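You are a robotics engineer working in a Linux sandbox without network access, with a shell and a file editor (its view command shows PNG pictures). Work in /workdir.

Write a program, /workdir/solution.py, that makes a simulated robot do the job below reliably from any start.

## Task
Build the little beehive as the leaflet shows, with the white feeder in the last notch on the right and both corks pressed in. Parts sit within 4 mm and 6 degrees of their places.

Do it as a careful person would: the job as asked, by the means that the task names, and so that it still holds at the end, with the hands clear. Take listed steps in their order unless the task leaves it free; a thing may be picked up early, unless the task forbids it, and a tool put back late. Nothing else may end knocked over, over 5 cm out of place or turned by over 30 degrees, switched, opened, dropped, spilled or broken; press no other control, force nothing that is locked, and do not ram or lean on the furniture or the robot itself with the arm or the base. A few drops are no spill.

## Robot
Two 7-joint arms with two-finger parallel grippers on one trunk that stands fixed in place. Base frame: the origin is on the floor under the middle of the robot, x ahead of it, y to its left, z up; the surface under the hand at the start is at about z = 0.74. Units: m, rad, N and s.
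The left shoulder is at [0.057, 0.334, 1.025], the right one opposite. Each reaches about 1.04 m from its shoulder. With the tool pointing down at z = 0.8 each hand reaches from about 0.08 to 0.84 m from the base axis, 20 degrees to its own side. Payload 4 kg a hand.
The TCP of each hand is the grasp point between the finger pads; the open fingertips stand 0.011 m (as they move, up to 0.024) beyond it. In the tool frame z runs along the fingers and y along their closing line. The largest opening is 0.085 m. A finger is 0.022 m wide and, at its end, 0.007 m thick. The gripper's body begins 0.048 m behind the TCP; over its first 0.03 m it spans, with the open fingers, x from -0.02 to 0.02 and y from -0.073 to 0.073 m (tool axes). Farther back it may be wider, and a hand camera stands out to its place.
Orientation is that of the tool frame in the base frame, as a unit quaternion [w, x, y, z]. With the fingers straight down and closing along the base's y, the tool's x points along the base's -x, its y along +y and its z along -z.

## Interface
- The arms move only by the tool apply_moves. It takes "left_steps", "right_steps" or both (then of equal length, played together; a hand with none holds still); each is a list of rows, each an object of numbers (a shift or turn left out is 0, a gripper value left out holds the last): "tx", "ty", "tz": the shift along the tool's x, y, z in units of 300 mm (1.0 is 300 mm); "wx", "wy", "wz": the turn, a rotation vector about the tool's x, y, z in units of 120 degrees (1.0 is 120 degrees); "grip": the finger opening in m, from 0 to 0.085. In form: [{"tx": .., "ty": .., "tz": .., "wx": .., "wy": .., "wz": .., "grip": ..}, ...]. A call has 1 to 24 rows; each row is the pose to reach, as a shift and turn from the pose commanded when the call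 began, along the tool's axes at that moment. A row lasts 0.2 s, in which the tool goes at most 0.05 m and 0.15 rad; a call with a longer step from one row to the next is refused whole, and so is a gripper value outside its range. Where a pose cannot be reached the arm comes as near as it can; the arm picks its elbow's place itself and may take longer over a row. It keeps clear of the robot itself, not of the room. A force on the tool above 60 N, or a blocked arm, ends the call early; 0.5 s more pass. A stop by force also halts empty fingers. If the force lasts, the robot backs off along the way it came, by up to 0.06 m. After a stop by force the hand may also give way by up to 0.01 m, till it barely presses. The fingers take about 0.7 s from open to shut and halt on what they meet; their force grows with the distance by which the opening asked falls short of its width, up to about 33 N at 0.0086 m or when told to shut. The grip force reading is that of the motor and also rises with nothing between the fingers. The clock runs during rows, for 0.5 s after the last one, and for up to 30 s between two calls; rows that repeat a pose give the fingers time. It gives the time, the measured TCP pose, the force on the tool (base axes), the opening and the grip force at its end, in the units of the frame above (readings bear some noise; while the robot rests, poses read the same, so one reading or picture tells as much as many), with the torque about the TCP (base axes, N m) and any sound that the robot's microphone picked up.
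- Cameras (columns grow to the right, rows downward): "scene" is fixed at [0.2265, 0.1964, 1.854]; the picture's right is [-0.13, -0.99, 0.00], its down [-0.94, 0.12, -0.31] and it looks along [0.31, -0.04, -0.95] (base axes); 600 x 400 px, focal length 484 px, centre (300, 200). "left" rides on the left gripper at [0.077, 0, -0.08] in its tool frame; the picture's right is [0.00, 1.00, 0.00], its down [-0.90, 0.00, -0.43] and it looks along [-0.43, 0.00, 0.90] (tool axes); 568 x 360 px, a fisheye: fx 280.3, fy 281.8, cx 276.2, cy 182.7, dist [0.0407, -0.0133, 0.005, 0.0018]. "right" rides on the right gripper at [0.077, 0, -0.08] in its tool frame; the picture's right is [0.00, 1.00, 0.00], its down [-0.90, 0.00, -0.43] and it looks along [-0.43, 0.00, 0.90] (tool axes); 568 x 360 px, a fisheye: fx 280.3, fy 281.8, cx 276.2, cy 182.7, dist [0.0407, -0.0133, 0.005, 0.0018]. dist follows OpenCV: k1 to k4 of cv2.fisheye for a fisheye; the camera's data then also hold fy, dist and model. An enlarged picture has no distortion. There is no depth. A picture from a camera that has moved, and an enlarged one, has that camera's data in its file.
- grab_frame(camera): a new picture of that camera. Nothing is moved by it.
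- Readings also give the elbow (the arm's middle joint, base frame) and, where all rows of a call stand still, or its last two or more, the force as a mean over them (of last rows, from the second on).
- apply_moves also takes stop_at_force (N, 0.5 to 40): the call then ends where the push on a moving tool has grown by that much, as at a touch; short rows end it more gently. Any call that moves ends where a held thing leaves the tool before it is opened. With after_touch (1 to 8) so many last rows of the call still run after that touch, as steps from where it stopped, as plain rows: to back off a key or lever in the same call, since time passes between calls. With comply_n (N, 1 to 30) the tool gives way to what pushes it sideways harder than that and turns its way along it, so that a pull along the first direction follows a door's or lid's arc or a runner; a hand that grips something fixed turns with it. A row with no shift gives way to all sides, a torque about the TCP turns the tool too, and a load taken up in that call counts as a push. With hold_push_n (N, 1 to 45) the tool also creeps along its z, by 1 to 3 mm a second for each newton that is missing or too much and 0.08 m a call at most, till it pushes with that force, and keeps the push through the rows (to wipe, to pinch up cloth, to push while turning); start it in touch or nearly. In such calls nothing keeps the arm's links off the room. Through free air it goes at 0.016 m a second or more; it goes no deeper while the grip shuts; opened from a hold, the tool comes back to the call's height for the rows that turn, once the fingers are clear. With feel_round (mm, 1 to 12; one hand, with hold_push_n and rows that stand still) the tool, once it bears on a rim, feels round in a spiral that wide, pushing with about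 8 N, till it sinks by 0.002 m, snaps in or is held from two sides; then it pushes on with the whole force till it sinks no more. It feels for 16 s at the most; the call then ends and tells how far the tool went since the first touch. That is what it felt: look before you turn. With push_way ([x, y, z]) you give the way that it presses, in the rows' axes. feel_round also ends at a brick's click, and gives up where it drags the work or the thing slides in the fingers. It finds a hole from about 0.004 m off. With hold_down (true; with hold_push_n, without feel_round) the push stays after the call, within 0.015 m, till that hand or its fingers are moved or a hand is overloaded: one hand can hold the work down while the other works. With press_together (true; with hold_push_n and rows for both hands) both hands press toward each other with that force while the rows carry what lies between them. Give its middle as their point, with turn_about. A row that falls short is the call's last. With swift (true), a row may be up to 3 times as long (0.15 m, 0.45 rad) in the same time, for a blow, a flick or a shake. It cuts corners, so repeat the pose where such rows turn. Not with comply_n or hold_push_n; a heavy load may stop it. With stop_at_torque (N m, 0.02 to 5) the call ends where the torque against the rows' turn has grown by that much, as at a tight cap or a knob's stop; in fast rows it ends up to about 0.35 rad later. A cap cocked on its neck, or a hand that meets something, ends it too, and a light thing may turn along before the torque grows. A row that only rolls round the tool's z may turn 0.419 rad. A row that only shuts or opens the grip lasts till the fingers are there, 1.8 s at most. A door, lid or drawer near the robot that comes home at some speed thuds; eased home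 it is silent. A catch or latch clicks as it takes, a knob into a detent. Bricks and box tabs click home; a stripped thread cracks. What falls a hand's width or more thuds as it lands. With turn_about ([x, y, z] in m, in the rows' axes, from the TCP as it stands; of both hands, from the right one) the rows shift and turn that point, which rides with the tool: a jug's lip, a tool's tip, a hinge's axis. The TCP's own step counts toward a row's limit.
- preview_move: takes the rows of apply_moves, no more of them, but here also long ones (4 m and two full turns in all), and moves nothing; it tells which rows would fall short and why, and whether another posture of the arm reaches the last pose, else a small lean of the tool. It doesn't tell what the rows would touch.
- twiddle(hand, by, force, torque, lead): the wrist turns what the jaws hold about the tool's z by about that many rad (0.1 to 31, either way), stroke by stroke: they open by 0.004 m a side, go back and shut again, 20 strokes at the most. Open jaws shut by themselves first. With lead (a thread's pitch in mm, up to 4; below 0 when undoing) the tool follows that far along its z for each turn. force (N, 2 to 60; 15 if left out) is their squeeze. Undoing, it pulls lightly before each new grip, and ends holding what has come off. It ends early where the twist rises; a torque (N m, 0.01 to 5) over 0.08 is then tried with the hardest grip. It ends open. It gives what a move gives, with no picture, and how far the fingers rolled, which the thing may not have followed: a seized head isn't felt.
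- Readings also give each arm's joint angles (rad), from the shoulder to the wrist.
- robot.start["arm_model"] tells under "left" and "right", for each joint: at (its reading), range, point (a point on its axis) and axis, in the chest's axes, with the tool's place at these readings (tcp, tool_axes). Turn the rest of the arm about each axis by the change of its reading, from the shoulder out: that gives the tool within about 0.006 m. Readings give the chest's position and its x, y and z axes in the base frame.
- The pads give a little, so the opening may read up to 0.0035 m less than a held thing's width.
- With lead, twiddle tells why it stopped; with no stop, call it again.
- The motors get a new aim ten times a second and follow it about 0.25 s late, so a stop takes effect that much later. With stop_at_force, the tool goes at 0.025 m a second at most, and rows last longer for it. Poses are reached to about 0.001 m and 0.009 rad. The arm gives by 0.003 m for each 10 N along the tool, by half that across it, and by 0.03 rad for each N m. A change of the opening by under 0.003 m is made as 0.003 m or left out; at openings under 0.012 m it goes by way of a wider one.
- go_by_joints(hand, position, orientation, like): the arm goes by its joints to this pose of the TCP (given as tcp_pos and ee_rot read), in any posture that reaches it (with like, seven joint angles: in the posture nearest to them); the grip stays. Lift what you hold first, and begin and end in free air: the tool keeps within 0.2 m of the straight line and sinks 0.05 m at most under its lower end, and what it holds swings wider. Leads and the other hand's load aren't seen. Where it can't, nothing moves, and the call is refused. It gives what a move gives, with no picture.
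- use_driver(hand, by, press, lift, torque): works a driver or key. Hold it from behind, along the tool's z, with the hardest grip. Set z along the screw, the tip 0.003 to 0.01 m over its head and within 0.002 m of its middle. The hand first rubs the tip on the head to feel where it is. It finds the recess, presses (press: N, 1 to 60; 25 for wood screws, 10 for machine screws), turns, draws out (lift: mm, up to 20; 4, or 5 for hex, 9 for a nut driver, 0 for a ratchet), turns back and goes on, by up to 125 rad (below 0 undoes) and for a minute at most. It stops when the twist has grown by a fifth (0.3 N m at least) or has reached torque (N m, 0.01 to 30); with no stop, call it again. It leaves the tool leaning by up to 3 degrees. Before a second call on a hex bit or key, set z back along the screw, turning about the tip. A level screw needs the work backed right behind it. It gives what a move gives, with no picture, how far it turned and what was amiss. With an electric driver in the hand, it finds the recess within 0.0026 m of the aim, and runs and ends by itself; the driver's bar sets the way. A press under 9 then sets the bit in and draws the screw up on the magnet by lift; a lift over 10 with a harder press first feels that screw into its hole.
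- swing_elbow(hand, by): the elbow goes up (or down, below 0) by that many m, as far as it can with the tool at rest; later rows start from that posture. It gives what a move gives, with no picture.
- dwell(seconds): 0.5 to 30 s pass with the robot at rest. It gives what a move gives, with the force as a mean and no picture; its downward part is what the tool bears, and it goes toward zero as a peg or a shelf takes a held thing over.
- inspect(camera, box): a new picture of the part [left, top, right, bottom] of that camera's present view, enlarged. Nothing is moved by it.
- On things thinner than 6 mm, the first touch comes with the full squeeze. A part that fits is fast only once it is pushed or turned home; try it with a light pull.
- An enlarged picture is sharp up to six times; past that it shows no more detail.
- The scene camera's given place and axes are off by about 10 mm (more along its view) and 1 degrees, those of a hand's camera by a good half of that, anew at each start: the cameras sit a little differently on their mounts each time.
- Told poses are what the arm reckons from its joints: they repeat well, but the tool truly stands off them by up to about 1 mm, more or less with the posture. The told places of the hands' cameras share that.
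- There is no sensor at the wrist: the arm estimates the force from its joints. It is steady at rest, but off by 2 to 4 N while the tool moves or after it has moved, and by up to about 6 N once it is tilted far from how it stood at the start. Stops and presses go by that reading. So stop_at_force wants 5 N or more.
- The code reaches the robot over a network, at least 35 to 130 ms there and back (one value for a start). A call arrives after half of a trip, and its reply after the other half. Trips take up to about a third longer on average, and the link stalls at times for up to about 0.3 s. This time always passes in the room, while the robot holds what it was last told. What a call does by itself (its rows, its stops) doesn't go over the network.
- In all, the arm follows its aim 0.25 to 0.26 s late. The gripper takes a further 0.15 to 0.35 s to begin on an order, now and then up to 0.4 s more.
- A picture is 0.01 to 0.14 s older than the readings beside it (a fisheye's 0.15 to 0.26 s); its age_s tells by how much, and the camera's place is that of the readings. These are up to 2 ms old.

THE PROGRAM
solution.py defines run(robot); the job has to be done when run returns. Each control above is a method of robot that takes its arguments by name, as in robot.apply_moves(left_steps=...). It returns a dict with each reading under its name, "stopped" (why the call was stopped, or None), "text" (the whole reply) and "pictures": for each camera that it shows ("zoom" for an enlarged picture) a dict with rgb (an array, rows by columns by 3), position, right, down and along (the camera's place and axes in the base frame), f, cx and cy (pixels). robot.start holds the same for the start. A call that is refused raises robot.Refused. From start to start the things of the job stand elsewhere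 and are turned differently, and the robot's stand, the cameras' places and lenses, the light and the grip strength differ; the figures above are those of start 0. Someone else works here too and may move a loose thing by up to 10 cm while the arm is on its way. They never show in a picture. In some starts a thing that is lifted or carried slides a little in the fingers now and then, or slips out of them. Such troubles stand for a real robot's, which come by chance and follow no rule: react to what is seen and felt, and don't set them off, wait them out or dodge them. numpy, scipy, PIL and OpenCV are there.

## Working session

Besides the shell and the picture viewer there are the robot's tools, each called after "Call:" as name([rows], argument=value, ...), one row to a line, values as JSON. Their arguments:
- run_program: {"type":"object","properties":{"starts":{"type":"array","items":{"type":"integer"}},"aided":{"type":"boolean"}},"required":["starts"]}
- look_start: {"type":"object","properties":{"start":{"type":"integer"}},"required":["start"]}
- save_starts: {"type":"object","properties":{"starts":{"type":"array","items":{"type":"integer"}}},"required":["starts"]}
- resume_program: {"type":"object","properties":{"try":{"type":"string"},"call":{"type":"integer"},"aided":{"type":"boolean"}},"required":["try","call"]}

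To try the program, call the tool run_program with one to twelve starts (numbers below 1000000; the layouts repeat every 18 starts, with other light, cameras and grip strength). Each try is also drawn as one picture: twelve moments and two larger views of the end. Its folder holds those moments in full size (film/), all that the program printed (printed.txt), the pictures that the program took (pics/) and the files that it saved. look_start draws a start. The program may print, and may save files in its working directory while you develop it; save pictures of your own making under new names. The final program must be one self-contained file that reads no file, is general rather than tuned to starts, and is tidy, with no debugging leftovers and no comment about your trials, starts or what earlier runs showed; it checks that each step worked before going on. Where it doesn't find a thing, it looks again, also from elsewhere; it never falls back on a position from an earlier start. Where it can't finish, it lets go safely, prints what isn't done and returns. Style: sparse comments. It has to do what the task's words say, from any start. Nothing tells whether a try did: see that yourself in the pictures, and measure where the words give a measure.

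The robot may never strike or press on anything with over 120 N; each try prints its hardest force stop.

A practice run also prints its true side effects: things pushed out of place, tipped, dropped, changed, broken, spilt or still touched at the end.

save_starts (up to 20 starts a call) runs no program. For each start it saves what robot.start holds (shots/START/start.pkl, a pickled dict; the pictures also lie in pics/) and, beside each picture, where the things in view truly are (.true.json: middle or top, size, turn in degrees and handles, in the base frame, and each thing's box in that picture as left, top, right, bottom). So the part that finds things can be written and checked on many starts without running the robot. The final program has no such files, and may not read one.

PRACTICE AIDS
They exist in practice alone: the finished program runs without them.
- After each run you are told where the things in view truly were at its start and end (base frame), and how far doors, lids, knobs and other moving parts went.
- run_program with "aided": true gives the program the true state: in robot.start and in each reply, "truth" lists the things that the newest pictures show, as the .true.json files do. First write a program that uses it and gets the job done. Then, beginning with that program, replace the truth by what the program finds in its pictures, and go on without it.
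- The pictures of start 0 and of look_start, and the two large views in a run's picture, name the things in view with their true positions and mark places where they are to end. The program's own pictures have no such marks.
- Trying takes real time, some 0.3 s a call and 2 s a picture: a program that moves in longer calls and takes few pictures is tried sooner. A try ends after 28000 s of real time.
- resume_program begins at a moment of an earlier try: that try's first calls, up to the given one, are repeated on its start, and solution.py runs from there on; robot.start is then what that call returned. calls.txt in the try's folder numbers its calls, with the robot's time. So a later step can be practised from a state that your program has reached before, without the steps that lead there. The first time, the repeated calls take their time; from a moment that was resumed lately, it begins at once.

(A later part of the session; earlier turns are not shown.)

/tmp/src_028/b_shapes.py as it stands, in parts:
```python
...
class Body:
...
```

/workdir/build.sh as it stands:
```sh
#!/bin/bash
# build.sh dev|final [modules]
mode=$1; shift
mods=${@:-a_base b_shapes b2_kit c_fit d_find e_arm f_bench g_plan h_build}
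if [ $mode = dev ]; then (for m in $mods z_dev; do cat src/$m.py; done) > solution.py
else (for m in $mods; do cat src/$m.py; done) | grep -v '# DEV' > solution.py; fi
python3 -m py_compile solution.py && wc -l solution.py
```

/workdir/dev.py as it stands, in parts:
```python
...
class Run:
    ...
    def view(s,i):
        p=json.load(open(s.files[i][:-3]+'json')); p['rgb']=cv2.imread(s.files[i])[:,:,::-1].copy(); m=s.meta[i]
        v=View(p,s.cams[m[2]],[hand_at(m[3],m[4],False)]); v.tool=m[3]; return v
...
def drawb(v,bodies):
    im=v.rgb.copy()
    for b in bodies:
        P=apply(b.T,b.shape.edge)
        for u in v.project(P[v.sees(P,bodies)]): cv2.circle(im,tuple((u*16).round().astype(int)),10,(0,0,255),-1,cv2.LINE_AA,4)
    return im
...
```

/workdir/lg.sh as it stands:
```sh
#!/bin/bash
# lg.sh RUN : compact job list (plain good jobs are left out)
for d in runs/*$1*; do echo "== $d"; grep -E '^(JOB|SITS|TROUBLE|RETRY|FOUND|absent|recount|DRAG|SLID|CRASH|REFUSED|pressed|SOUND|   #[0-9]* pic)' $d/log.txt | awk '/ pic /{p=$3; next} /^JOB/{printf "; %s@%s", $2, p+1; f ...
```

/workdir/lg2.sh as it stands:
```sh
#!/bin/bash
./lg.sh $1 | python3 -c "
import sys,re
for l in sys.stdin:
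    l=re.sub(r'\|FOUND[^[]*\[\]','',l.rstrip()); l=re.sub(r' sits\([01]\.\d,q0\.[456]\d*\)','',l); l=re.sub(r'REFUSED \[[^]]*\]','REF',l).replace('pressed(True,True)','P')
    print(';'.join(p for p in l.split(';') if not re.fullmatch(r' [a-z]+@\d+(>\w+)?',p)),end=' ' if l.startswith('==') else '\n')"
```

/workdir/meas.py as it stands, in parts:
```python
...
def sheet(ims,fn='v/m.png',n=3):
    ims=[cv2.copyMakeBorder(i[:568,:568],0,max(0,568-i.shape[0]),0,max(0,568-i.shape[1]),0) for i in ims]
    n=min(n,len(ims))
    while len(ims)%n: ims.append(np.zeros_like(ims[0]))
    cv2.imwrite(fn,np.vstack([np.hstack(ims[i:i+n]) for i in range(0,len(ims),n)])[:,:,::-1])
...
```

View /workdir/v/m.png

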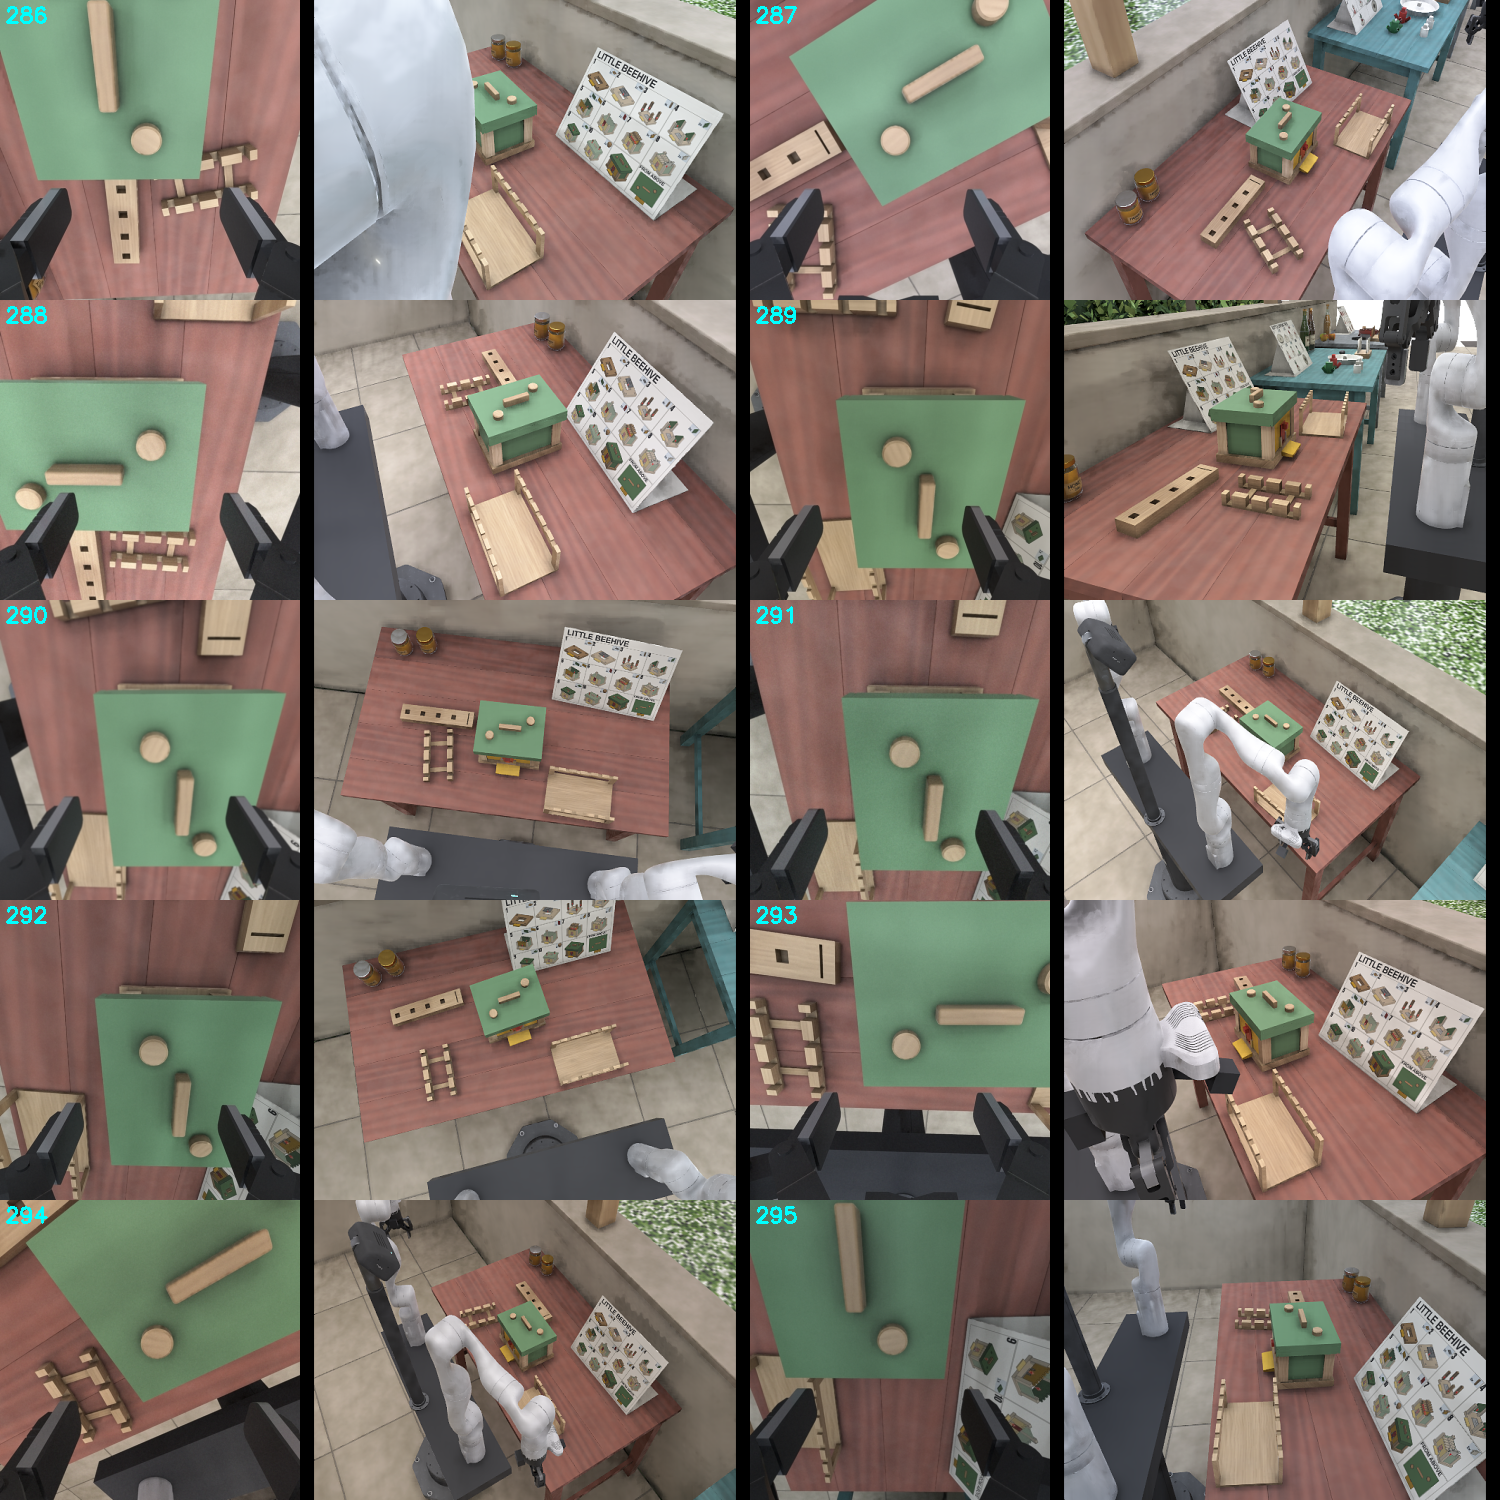

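```bash
cd /workdir && timeout 60 ./lg2.sh 032_start287 | cut -c560-1200; awk '/^JOB feeder/{f=1} /^JOB roof/{exit} f&&/ pic /{p=$NF} END{print p}' runs/032_start286/log.txt; cat > t87.py <<'E'
from dev import *
r=Run('032_start286'); import re
f=0
for l in open(r.dir+'/log.txt'):
    if l.startswith('JOB roof'): f=1
    if f and ' pic ' in l: p=int(l.split()[-1]); break
a=r.view(p).rgb
b=cv2.imread('runs/028_start281/pics/336_zoom.png')[:,:,::-1]; b=cv2.resize(b[0:190,378:568],(568,568),interpolation=cv2.INTER_CUBIC)
r=Run('032_start287'); ims=[a,b]
for i in(141,150,219,222):
    v=r.view(i); sc=[k for k in r.K if k[1]=='scene' and k[0]<=i]; ims.append(drawb(v,[Body(k,T) for k,T in sc[-1][2]]))
sheet(ims)
E
timeout 100 python3 t87.py; awk '/ pic 134$/,/ pic 152$/' runs/032_start287/log.txt | grep -v "^   #.* move\|jgo" | cut -c1-130
```

```text
ate@214>strip slid(-0,0,3°); frame@245 |SOUND 'thud' |TROUBLE a part slipped out |recount []; frame@251 |TROUBLE a part slipped out |recount []; roof@301 sits(2.3,q0.9); cork@321>roof P P
217
   #419 pic 134
   held 0.9 [ 0.3 -0.   0. ] [ 0.1 -0.1  0. ] off [ 0.7  0.5 -0.2] [ 0.2 -0.1  0.1]
   #420 753s/1229 r grip 0.069 [461.9 128.2 773.5] F [-1.9  0.2 -2.1] o 0.0692
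   #423 757s/1232 r grip 0.085 [457.  120.3 862.4] F [-1.1  1.3 -1.8] o 0.0851
JOB gate [0.452 0.114 0.744] to strip left 5.6 0.045 [34. 40.]
   #431 pic 135
   #435 pic 136
stereo 0.89 0.79 [0.2 0.5 0.2] [ 0.2 -0.  -0.1]
spot gate 0.89 [ 0.3 -0.1 -1. ] [ 0.5 -0.3 -0.1]
   #436 790s/1272 l grip 0.069 [494.8 180.5 846.1] F [ 1.5  1.5 -0.3] o 0.0692
   #438 pic 137
stereo 0.88 0.79 [ 0.2  0.  -0.3] [0.3 0.1 0. ]
spot gate 0.9 [-0.3  0.1 -0.2] [0.2 0.1 0.1]
   #442 800s/1282 l grip 0.000 [467.8 138.3 770.6] F [1.9 2.4 0.3] o 0.0448
   #447 pic 138
   host 0.77 [-0.8 -0.1  0.4] [-0.3  0.4 -0.1]
   held 0.68 [ 0.5 -1.3  0.1] [ 0.2 -0.  -0.1] off [ 0.9 -1.4 54.7] [ 0.6 -0.5 -0. ]
   #449 pic 139
   host 0.83 [ 0.1  0.2 -0.2] [ 0.  0. -0.]
   held 0.6 [-0.2 -0.3 -0.5] [-0.3 -0.  -0. ] off [ 0.3 -0.3 33.6] [-0.2 -0.   0.1]
   #451 pic 140
   host 0.83 [ 0.  0. -0.] [ 0. -0. -0.]
   held 0.67 [0.2 1.2 0.1] [ 0.9  0.  -0. ] off [ 0.1  0.6 27.6] [ 0.7 -0.   0.1]
   #453 pic 141
   host 0.83 [ 0.1 -0.  -0.1] [-0.  0. -0.]
   held 0.7 [ 0.1 -1.3 -0.1] [-1.  0. -0.] off [ 0.  -1.2 28.2] [-1.   0.1  0.1]
   #455 pic 142
   host 0.81 [-0.2  0.1 -0.1] [-0. -0. -0.]
   held 0.67 [-0.3  1.3  0.1] [ 0.9 -0.  -0. ] off [ 0.4  0.7 28.4] [ 0.7 -0.1  0.1]
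   #457 pic 143
   host 0.85 [ 0.2 -0.1  0.1] [ 0.  0. -0.]
   held 0.68 [ 0.3 -0.9 -0.1] [-0.7  0.   0. ] off [-0.2 -0.9 28.1] [-0.8  0.3 -0.4]
RETRY gate 0.025474663856147606
   #460 pic 144
SLID gate [ 1.2 -0.2  0.8] [-0.1  0.7  0.1]
   host 0.83 [-0.3 -0.1  0.2] [-0. -0.  0.]
   held 0.68 [-0.3 -0.9  0.7] [-0.7  0.   0. ] off [ 0.  -1.  55.3] [-1.  -0.2  0.1]
   #462 pic 145
   host 0.8 [ 0.1  0.3 -0. ] [0. 0. 0.]
   held 0.62 [0.1 1.1 0.1] [ 0.6 -0.  -0.1] off [-0.7  1.  34.3] [ 0.5  0.4 -0.1]
   #464 pic 146
   host 0.81 [ 0.2  0.2 -0.3] [-0.  0. -0.]
   held 0.65 [-0.1  0.1  0. ] [0.1 0.  0. ] off [-0.3  0.7 28. ] [0.2 0.1 0.1]
   #466 pic 147
   host 0.81 [-0.1 -0.1 -0.1] [-0. -0. -0.]
   held 0.64 [ 0.1 -0.  -0. ] [0.1 0.  0. ] off [-0.2  0.7 28. ] [ 0.2  0.1 -0. ]
   #468 pic 148
   host 0.82 [-0. -0.  0.] [-0.  -0.  -0.1]
   held 0.64 [-0. -0.  0.] [-0.  0.  0.] off [-0.2  0.7 28. ] [0.2 0.1 0. ]
   #470 pic 149
   host 0.82 [-0.  0.  0.] [-0. -0.  0.]
   held 0.64 [-0. -0. -0.] [ 0.  0. -0.] off [-0.2  0.7 28. ] [ 0.2  0.1 -0. ]
RETRY gate 0.026483931860135757
   #473 pic 150
SLID gate [ 0.  -0.4 -0.2] [-0.1 -0.3  0.1]
   host 0.82 [ 0.1 -0.3  0.4] [0.  0.  0.1]
   held 0.69 [ 0.2 -0.8  0. ] [-0.4 -0.  -0.1] off [-0.2 -1.1 55. ] [-0.6 -0.1 -0.3]
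   #475 pic 151
   host 0.85 [-0.1  0.2 -0.1] [ 0. -0.  0.]
   held 0.69 [-0.4 -0.8 -0. ] [-0.6 -0.  -0.2] off [-0.8 -2.4 33.1] [-0.8  0.1 -0.4]
   #477 pic 152
```

View /workdir/v/m.png

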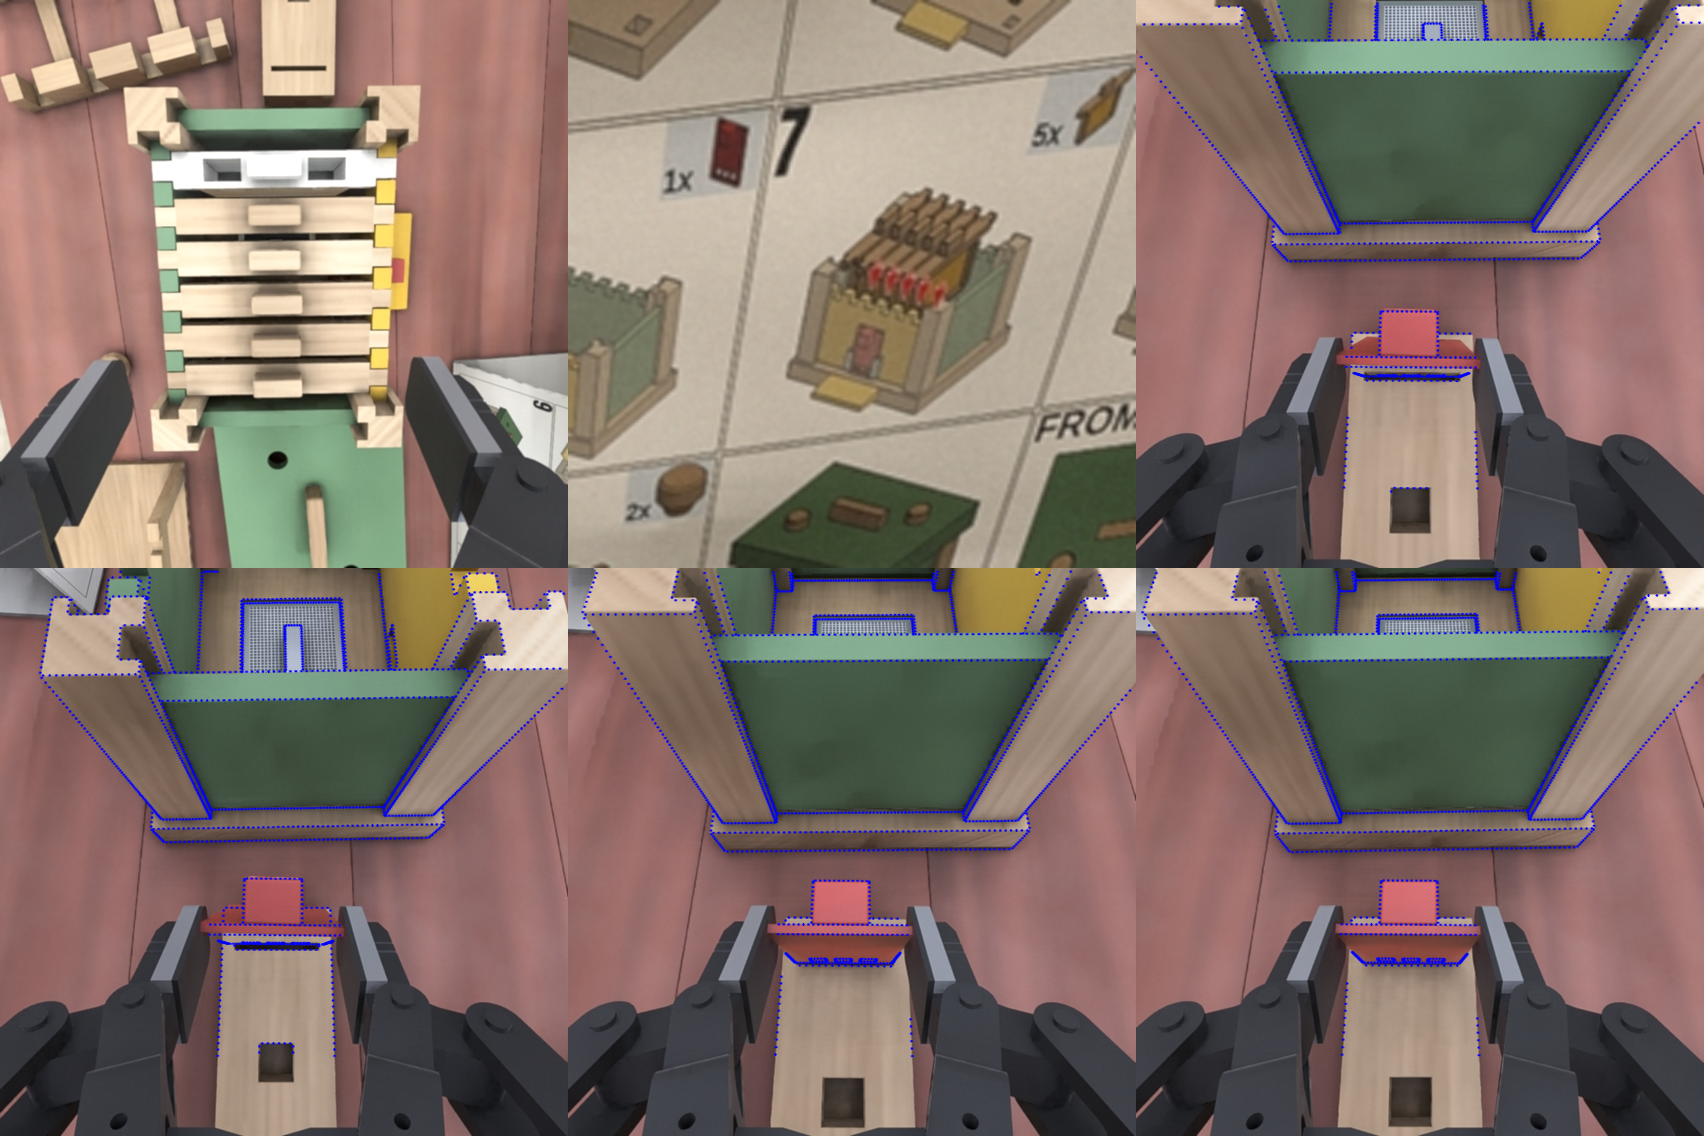

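```bash
cd /workdir && timeout 60 ./build.sh final; wc -l solution.py; grep -n "DEV\|note(\|keep(\|open(\|truth\|imwrite\|pickle" solution.py; echo ---; grep -n "#" solution.py | head -80; timeout 60 python3 -m pyflakes solution.py 2>&1 | head; free -m
```

```text
2322 solution.py
2322 solution.py
---
23:# ---------------------------------------------------------------- poses
103:# ---------------------------------------------------------------- shapes (millimetres)
355:# ---------------------------------------------------------------- pictures
560:# ---------------------------------------------------------------- fitting shapes to pictures
829:# ---------------------------------------------------------------- finding the things
958:        # On the table, a cork cannot stay slightly tilted.
1066:        # The wide one is the leaflet, which leans back.
1119:# ---------------------------------------------------------------- the arms
1252:            # The measured pose scatters round the commanded one, from which the next rows count.
1360:# ---------------------------------------------------------------- the bench
1520:# ---------------------------------------------------------------- choosing grasps and places
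1638:            # A hand that reaches over the wall has to let the gate slide the last bit.
1643:        # Over a far slot, a flat part leans toward the robot, or the wrist would be out of reach.
1742:    # To a camera behind the gate, the front wall hides its rails.
1793:# ---------------------------------------------------------------- carrying a part
1829:            # Seen edge on, a wall may seem to have swung, which it seldom does unless it was bumped.
1873:        # A part that was moved along its length still matches in part.
2052:        # A miss is likeliest along the line of sight.
2069:            # An arm that still presses would sink as the fingers open.
2121:# ---------------------------------------------------------------- the whole job
python3.13: No module named pyflakes
               total        used        free      shared  buff/cache   available
Mem:            3984         432        3317          13         510        3552
Swap:              0           0           0
```

```bash
cd /workdir && sed -n 1,360p solution.py
```

```text
"""Builds the little beehive: finds the parts by fitting their shapes to pictures and sets them in one by one."""
import contextlib
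import itertools
import time
from collections import Counter, namedtuple
from functools import cached_property, lru_cache

import cv2
import numpy as np
from numpy.linalg import inv
from scipy import ndimage
from scipy.optimize import least_squares, linear_sum_assignment
from scipy.spatial import cKDTree
from scipy.spatial.transform import Rotation

MM = 0.001
PI = np.pi
TABLE = 0.74
HANDS = ("left", "right")
EX, EY, EZ = np.eye(3)


# ---------------------------------------------------------------- poses

def pose(p=(0, 0, 0), R=None):
    T = np.eye(4)
    T[:3, 3] = p
    if R is not None:
        T[:3, :3] = R
    return T


def rot(v):
    return cv2.Rodrigues(np.asarray(v, float))[0]


def rotvec(R):
    return Rotation.from_matrix(R[:3, :3]).as_rotvec()


def at(x=0.0, y=0.0, z=0.0, yaw=0.0):
    """A pose given in millimetres."""
    return pose(np.array([x, y, z]) * MM, rot(EZ * yaw))


def turn(v):
    return pose(R=rot(v))


def apply(T, points):
    return points @ T[:3, :3].T + T[:3, 3]


def shifted(T, d):
    return pose(T[:3, 3] + d, T[:3, :3])


def nudged(T, step, pivot):
    R = rot(step[3:])
    return pose(R @ (T[:3, 3] - pivot) + pivot + step[:3], R @ T[:3, :3])


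def norm(v):
    return float(np.linalg.norm(v))


def unit(v):
    return v / (np.linalg.norm(v, axis=-1, keepdims=True) + 1e-12)


def gap(A, B):
    return norm(A[:3, 3] - B[:3, 3]), norm(rotvec(A[:3, :3].T @ B[:3, :3]))


def apart(A, B, far, angle):
    return bool(np.any(np.greater(gap(A, B), (far, angle))))


def yaw_of(T):
    return np.arctan2(T[1, 0], T[0, 0])


def levelled(T):
    return pose([*T[:2, 3], TABLE], rot(EZ * yaw_of(T)))


def along_line(a, b):
    """A pose at one point with its z axis toward another."""
    z = unit(b - a)
    x = unit(np.cross(EY + 0.01 * EX, z))
    return pose(a, np.c_[x, np.cross(z, x), z])


def thin(rows, count):
    return rows if len(rows) <= count else rows[np.random.default_rng(0).permutation(len(rows))[:count]]


def segment_distance(p, a, b):
    t = np.clip((p - a) @ (b - a) / ((b - a) @ (b - a) + 1e-12), 0, 1)
    return np.linalg.norm(p - a - t[..., None] * (b - a), axis=-1)


# ---------------------------------------------------------------- shapes (millimetres)

TOP, WOOD, GREEN, YELLOW, RED, WHITE, OTHER = (1 << k for k in range(7))
ANY = WOOD | GREEN | YELLOW | RED | WHITE | OTHER


def block(colour, x, y, z, holes=()):
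    """Boxes that make up a block with square holes; a single number is a half width."""
    def span(*ranges):
        return np.array([(-r, r) if np.isscalar(r) else sorted(r) for r in ranges], float).T
    pieces = [span(x, y, z)]
    for hole in holes:
        h, kept = span(*hole), []
        for b in pieces:
            if np.any(h[0] >= b[1]) or np.any(h[1] <= b[0]):
                kept.append(b)
                continue
            for axis, side in itertools.product((2, 0, 1), (0, 1)):
                if b[0, axis] < h[side, axis] < b[1, axis]:
                    kept.append(b.copy())
                    kept[-1][1 - side, axis] = b[side, axis] = h[side, axis]
        pieces = kept
    return [(b[0] * MM, b[1] * MM, colour) for b in pieces]


def around(c, r):
    return c - r, c + r


class Shape:
    """A union of boxes, with sample points on its edges and faces."""

    def __init__(self, boxes, rings=(), pitch=3.0, drums=(), faint_above=np.inf):
        self.lo, self.hi, self.colours = (np.array(a) for a in zip(*boxes))
        picks = np.array(list(itertools.product((False, True), repeat=3)))
        self.bound(np.where(picks, self.hi[:, None], self.lo[:, None]))
        if pitch:
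            self.sample_edges(rings, pitch * MM, drums)
            self.sample_faces(2 * pitch * MM)
            self.faint = self.edge[:, 2] > faint_above * MM
            self.skin = np.vstack([self.edge[::3], thin(self.face, 250)])
            self.slack = np.zeros(len(self.skin))

    def bound(self, corners):
        lo, hi = corners.min((0, 1)), corners.max((0, 1))
        self.corners, self.middle, self.half, self.radius = corners, (lo + hi) / 2, (hi - lo) / 2, norm(hi - lo) / 2

    @cached_property
    def outward(self):
        """Which face points have nothing of the shape in front of them."""
        return ~np.any([self.inside(self.face + far * self.normal) for far in np.arange(0.002, 0.05, 0.0035)], axis=0)

    def inside(self, p):
        p = p[..., None, :]
        return ((p > self.lo) & (p < self.hi)).all(-1).any(-1)

    def sample_edges(self, rings, pitch, drums):
        """A point on a drum has a bulge, its normal, and is an edge only where the sight line grazes it."""
        points, ways, self.ribs = [], [], []
        for a in () if drums else range(3):
            b, c = (a + 1) % 3, (a + 2) % 3
            cuts = np.unique(np.r_[self.lo[:, a], self.hi[:, a]].round(6))
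            lines = {(u, v) for lo, hi in zip(self.lo.round(6), self.hi.round(6))
                     for u in (lo[b], hi[b]) for v in (lo[c], hi[c])}
            for u, v in sorted(lines):
                probe = np.zeros((4, len(cuts) - 1, 3))
                probe[..., a] = (cuts[1:] + cuts[:-1]) / 2
                probe[..., b] = u + 1e-5 * np.array([[1], [1], [-1], [-1]])
                probe[..., c] = v + 1e-5 * np.array([[1], [-1], [1], [-1]])
                change = np.diff(np.r_[0, self.inside(probe).sum(0) == 1, 0].astype(int))
                for start, end in zip(cuts[change > 0], cuts[change < 0]):
                    n = max(1, round((end - start) / pitch))
                    p = np.zeros((n, 3))
                    p[:, a], p[:, b], p[:, c] = start + (np.arange(n) + 0.5) * (end - start) / n, u, v
                    points.append(p)
                    ways.append(np.tile(np.eye(3)[a], (n, 1)))
                    ends = np.roll([(start, u, v), (end, u, v)], a, axis=1)
                    self.ribs += [(end - start, along_line(*pair)) for pair in (ends, ends[::-1])]
        radial = np.array([rot(EZ * PI * k / 14)[0] for k in range(28)])
        for *centre, r in rings:
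            points.append((centre + r * radial) * MM)
            ways.append(np.cross(EZ, radial))
        bulges = [np.zeros_like(p) for p in points] + [radial] * len(drums)
        points += [(z * EZ + r * radial) * MM for z, r in drums]
        ways += [0 * radial + EZ] * len(drums)
        self.edge, self.way, self.bulge = np.vstack(points), np.vstack(ways), np.vstack(bulges)

    def sample_faces(self, pitch):
        points, normals, colours = [], [], []
        for (lo, hi, colour), a, side in itertools.product(zip(self.lo, self.hi, self.colours), range(3), (-1, 1)):
            counts = np.maximum(1, np.round((hi - lo) / pitch)).astype(int)
            ticks = [l + (np.arange(n) + 0.5001) * (h - l) / n for l, h, n in zip(lo, hi, counts)]
            ticks[a] = [hi[a] if side > 0 else lo[a]]
            normal = side * np.eye(3)[a]
            p = np.stack(np.meshgrid(*ticks), -1).reshape(-1, 3)
            p = p[~self.inside(p + 1e-5 * normal)]
            points.append(p)
            normals.append(np.tile(normal, (len(p), 1)))
            colours += [colour] * len(p)
        self.face, self.normal, self.tint = np.vstack(points), np.vstack(normals), np.array(colours)

    def hides(self, eye, points, grow=0.0):
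        """Which sight lines from the eye to the points pass through the shape."""
        ray = points - eye
        step = 1 / np.where(np.abs(ray) < 1e-9, 1e-9, ray)
        last = 1 - 0.0008 / np.linalg.norm(ray, axis=1)

        def crossed(lo, hi, rows):
            a, b = (lo - grow - eye) * step[rows, None], (hi + grow - eye) * step[rows, None]
            enter, leave = np.minimum(a, b).max(2), np.maximum(a, b).min(2)
            return ((enter < leave - 1e-6) & (enter < last[rows, None]) & (leave > 0)).any(1)
        hit = crossed(self.middle - self.half, self.middle + self.half, slice(None))
        hit[hit] = crossed(self.lo, self.hi, hit.copy())
        return hit

    def distance(self, points):
        d = np.maximum(self.lo - points[:, None], points[:, None] - self.hi)
        return (np.linalg.norm(np.maximum(d, 0), axis=2) + np.minimum(d.max(2), 0)).min(1)


class Group(Shape):
    """Bodies that move as one, in the frame of the first."""

    def __init__(self, bodies):
        self.members = [b.put(inv(bodies[0].T) @ b.T) for b in bodies]
        corners, self.edge, self.face = (np.concatenate([apply(m.T, getattr(m.shape, name)) for m in self.members])
                                         for name in ("corners", "edge", "face"))
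        self.way, self.bulge, self.normal = (np.concatenate([getattr(m.shape, name) @ m.T[:3, :3].T for m in self.members])
                                             for name in ("way", "bulge", "normal"))
        self.tint, self.faint = (np.concatenate([getattr(m.shape, name) for m in self.members]) for name in ("tint", "faint"))
        self.bound(corners)

    def inside(self, p):
        return np.any([m.shape.inside(apply(inv(m.T), p)) for m in self.members], axis=0)

    def hides(self, eye, points, grow=0.0):
        hit = np.zeros(len(points), bool)
        for m in self.members[::-1]:
            hit[~hit] = m.shape.hides(apply(inv(m.T), eye), apply(inv(m.T), points[~hit]), grow)
        return hit


class Body:
    def __init__(self, kind, T, shape=None):
        self.kind, self.T, self.shape = kind, T, shape or SHAPES[kind]
        self.quality = 0.0

    @property
    def middle(self):
        return apply(self.T, self.shape.middle)

    @property
    def bottom(self):
        return apply(self.T, self.shape.corners)[..., 2].min()

    def put(self, T):
        return Body(self.kind, T, self.shape)


def joined(bodies):
    return Body(bodies[0].kind, bodies[0].T, Group(bodies) if len(bodies) > 1 else bodies[0].shape)


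def carry(bodies, T):
    """Moves the first body to a pose, and the others with it."""
    change = T @ inv(bodies[0].T)
    for body in bodies:
        body.T = change @ body.T


CORNERS = ((1, 1), (-1, 1), (-1, -1), (1, -1))
NOTCHES = (-70, -42, -14, 14, 42, 70)
DECK, RIDGE = 26, 156
STRIP_SOCKETS, STRIP_SLOT = (-120, -58, 4, 66), 124


def kit():
    teeth = [(around(x, 6.8), 7, (90, 101)) for x in NOTCHES]
    sockets = [(around(97 * a, 8.35), around(68 * b, 8.35), (11, 27)) for a, b in CORNERS]
    grooves = [((-16, -8), (-3.5, 9.5), 200), ((-3.5, 9.5), (-16, -8), 200)]
    slots = [(99, around(y, 6.9), (6, 40)) for y in (-75, -25, 25, 75)]

    def hanger(colour, holes=()):
        ends = [((6 * a, 12 * a), (64 * b, 78 * b), 20) for a, b in CORNERS]
        return block(colour, 11, 77, (-9, 0), [*ends, *holes]) + block(colour, 5.9, 15.8, (0, 16.5))

    def disc(r, z):
        return [box for a in (0.3, PI / 4, PI / 2 - 0.3) for box in block(WOOD, r * np.cos(a), r * np.sin(a), z)]
    return {
        "floor": Shape(block(WOOD, 118, 89, (0, DECK), [(56, 36, (20.5, 27)), (46, 26.5, 30), *sockets])
                       + block(YELLOW, 46, (-125, -89), (10, 18))),
        "screen": Shape(block(WHITE, 54.9, 35, (0, 3.9)) + block(WHITE, 21.1, 5.5, (3.9, 16.8)), pitch=2),
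        "post": Shape(block(WOOD, 15, 15, (0, 120), grooves) + block(WOOD, 8, 8, (-14, 0)), pitch=2),
        "side": Shape(block(GREEN, 59.4, 6, (0, 100)), pitch=2),
        "back": Shape(block(GREEN, 88.4, 6, (0, 100), teeth)),
        "front": Shape(block(YELLOW, 88.4, 6, (0, 100), [*teeth, (16, 7, (4, 16))])
                       + block(YELLOW | WOOD | WHITE, 29, (-12, -6), (4, 33.5), [(18, 20, 40), (23.2, 10, 40)])),
        "gate": Shape(block(RED, 22.5, (-3, 0), (0, 68), [(around(x, 3.5), 9, (5.5, 14.4)) for x in (-11, 0, 11)])
                      + block(RED, 8.95, (-17.3, -3), (51.5, 67.5)), pitch=1.5),
        "frame": Shape(hanger(WOOD) + block(WOOD, 7.7, 50, (-80, -9), [(9, 44, (-74, 0))])
                       + block(YELLOW, 2, 44, (-74, -9))),
        "feeder": Shape(hanger(WHITE, [(6.8, (20 * s, 43 * s), 30) for s in (1, -1)]) + block(WHITE, 10.5, 50, (-80, -9))),
        "roof": Shape(block(GREEN, 122, 93, (0, 34), [(114, 85, 24)]) + block(WOOD, 40, 8, (34, 54.5)),
                      rings=[(70 * s, 34 * s, 34, 10.3) for s in (1, -1)]),
        "cork": Shape(disc(8.6, (0, 2)) + disc(9.6, (2, 9.3)) + disc(14.8, (9.3, 20)) + disc(12.7, (20, 21.8)), pitch=2,
                      rings=[(0, 0, 0, 8.8), (0, 0, 9.4, 15), (0, 0, 20.1, 15), (0, 0, 21.9, 13.1)], faint_above=21,
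                      drums=[(4, 9.8), (7, 10), (11, 15), (14.7, 15), (18.4, 15)]),
        "strip": Shape(block(WOOD, 145, 30, (0, 30), [*((around(x, 8.7), 8.7, (15, 31)) for x in STRIP_SOCKETS),
                                                      (around(STRIP_SLOT, 2.1), 23.2, (5, 31))])),
        "rack": Shape(block(WOOD, 55, 96, (0, 30), [(35, 99, 40), *slots]) + block(WOOD, 35, 58, (0, 6), [(40, 42, 9)])),
        "stand": Shape(block(WOOD, 125, 76, (0, 90), [(130, 66, (10, 99))])),
    }


SHAPES = kit()


def fingertip(opening):
    """How far the fingertips stand beyond the TCP."""
    return np.sqrt(0.05715 ** 2 - (opening / 2 - 0.005) ** 2) - 0.0322


@lru_cache(None)
def hand_shape(opening_mm, camera):
    half, tip = opening_mm / 2, fingertip(opening_mm * MM) / MM
    boxes = block(OTHER, 20, 43, (-100, -47)) + block(OTHER, 38, 38, (-300, -100))
    if camera:
        boxes += (block(OTHER, (-56, 96), 16, (-120, -80), [((-34, 60), 20, (-100, 0))])
                  + block(OTHER, (38, 80), 45, (-165, -132)) + block(OTHER, 50, 50, (-360, -250)))
    for s in (1, -1):
        boxes += (block(OTHER, 11, (s * half, s * (half + 7)), (tip - 38, tip - 2))
                  + block(OTHER, 9, (s * half, s * (half + 7)), (tip - 2, tip))
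                  + block(OTHER, 7.5, (s * (half + 7), s * (half + 13)), (tip - 38, tip - 6))
                  + block(OTHER, 18, (s * half, s * (half + 16)), (-50, tip - 38))
                  + block(OTHER, 15, (s * (half + 16), s * (half + 34)), (tip - 56, tip - 41))
                  + block(OTHER, 15, (s * (half + 16), s * (0.66 * half + 47)), (tip - 72, tip - 56))
                  + block(OTHER, 15, (s * 40, s * (0.27 * half + 62)), (-95, tip - 72)))
    shape = Shape(boxes, pitch=0)
    skin, slack = [], []
    for lo, hi in zip(shape.lo, shape.hi):
        pitch, extra = (0.006, 0) if hi[2] > -0.01 else (0.011, 0.002) if hi[2] > -0.09 else (0.02, 0.008)
        grid = np.stack(np.meshgrid(*[np.linspace(l, h, int((h - l) / pitch) + 2) for l, h in zip(lo, hi)]), -1)
        skin.append(grid[((grid == lo) | (grid == hi)).any(-1)])
        slack += [extra] * len(skin[-1])
    shape.skin, shape.slack = np.vstack(skin), np.array(slack)
    return shape


def hand_at(T, opening, camera=True):
    return Body("hand", T, hand_shape(round(opening / MM), camera))


# ---------------------------------------------------------------- pictures

FINE = np.float32(64)
TABLE_HUE = np.array([0.35, 0.10])
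HUES = ((TOP, 0.35, 0.10), (TOP, 0.29, 0.07), (WOOD, 0.2, 0.23), (WOOD, 0.11, 0.16), (GREEN, -0.17, 0.28),
        (YELLOW, 0.2, 0.62), (YELLOW, 0.05, 0.5), (RED, 0.62, 0.05), (WHITE, 0, 0), (OTHER, -0.3, -0.03))
```

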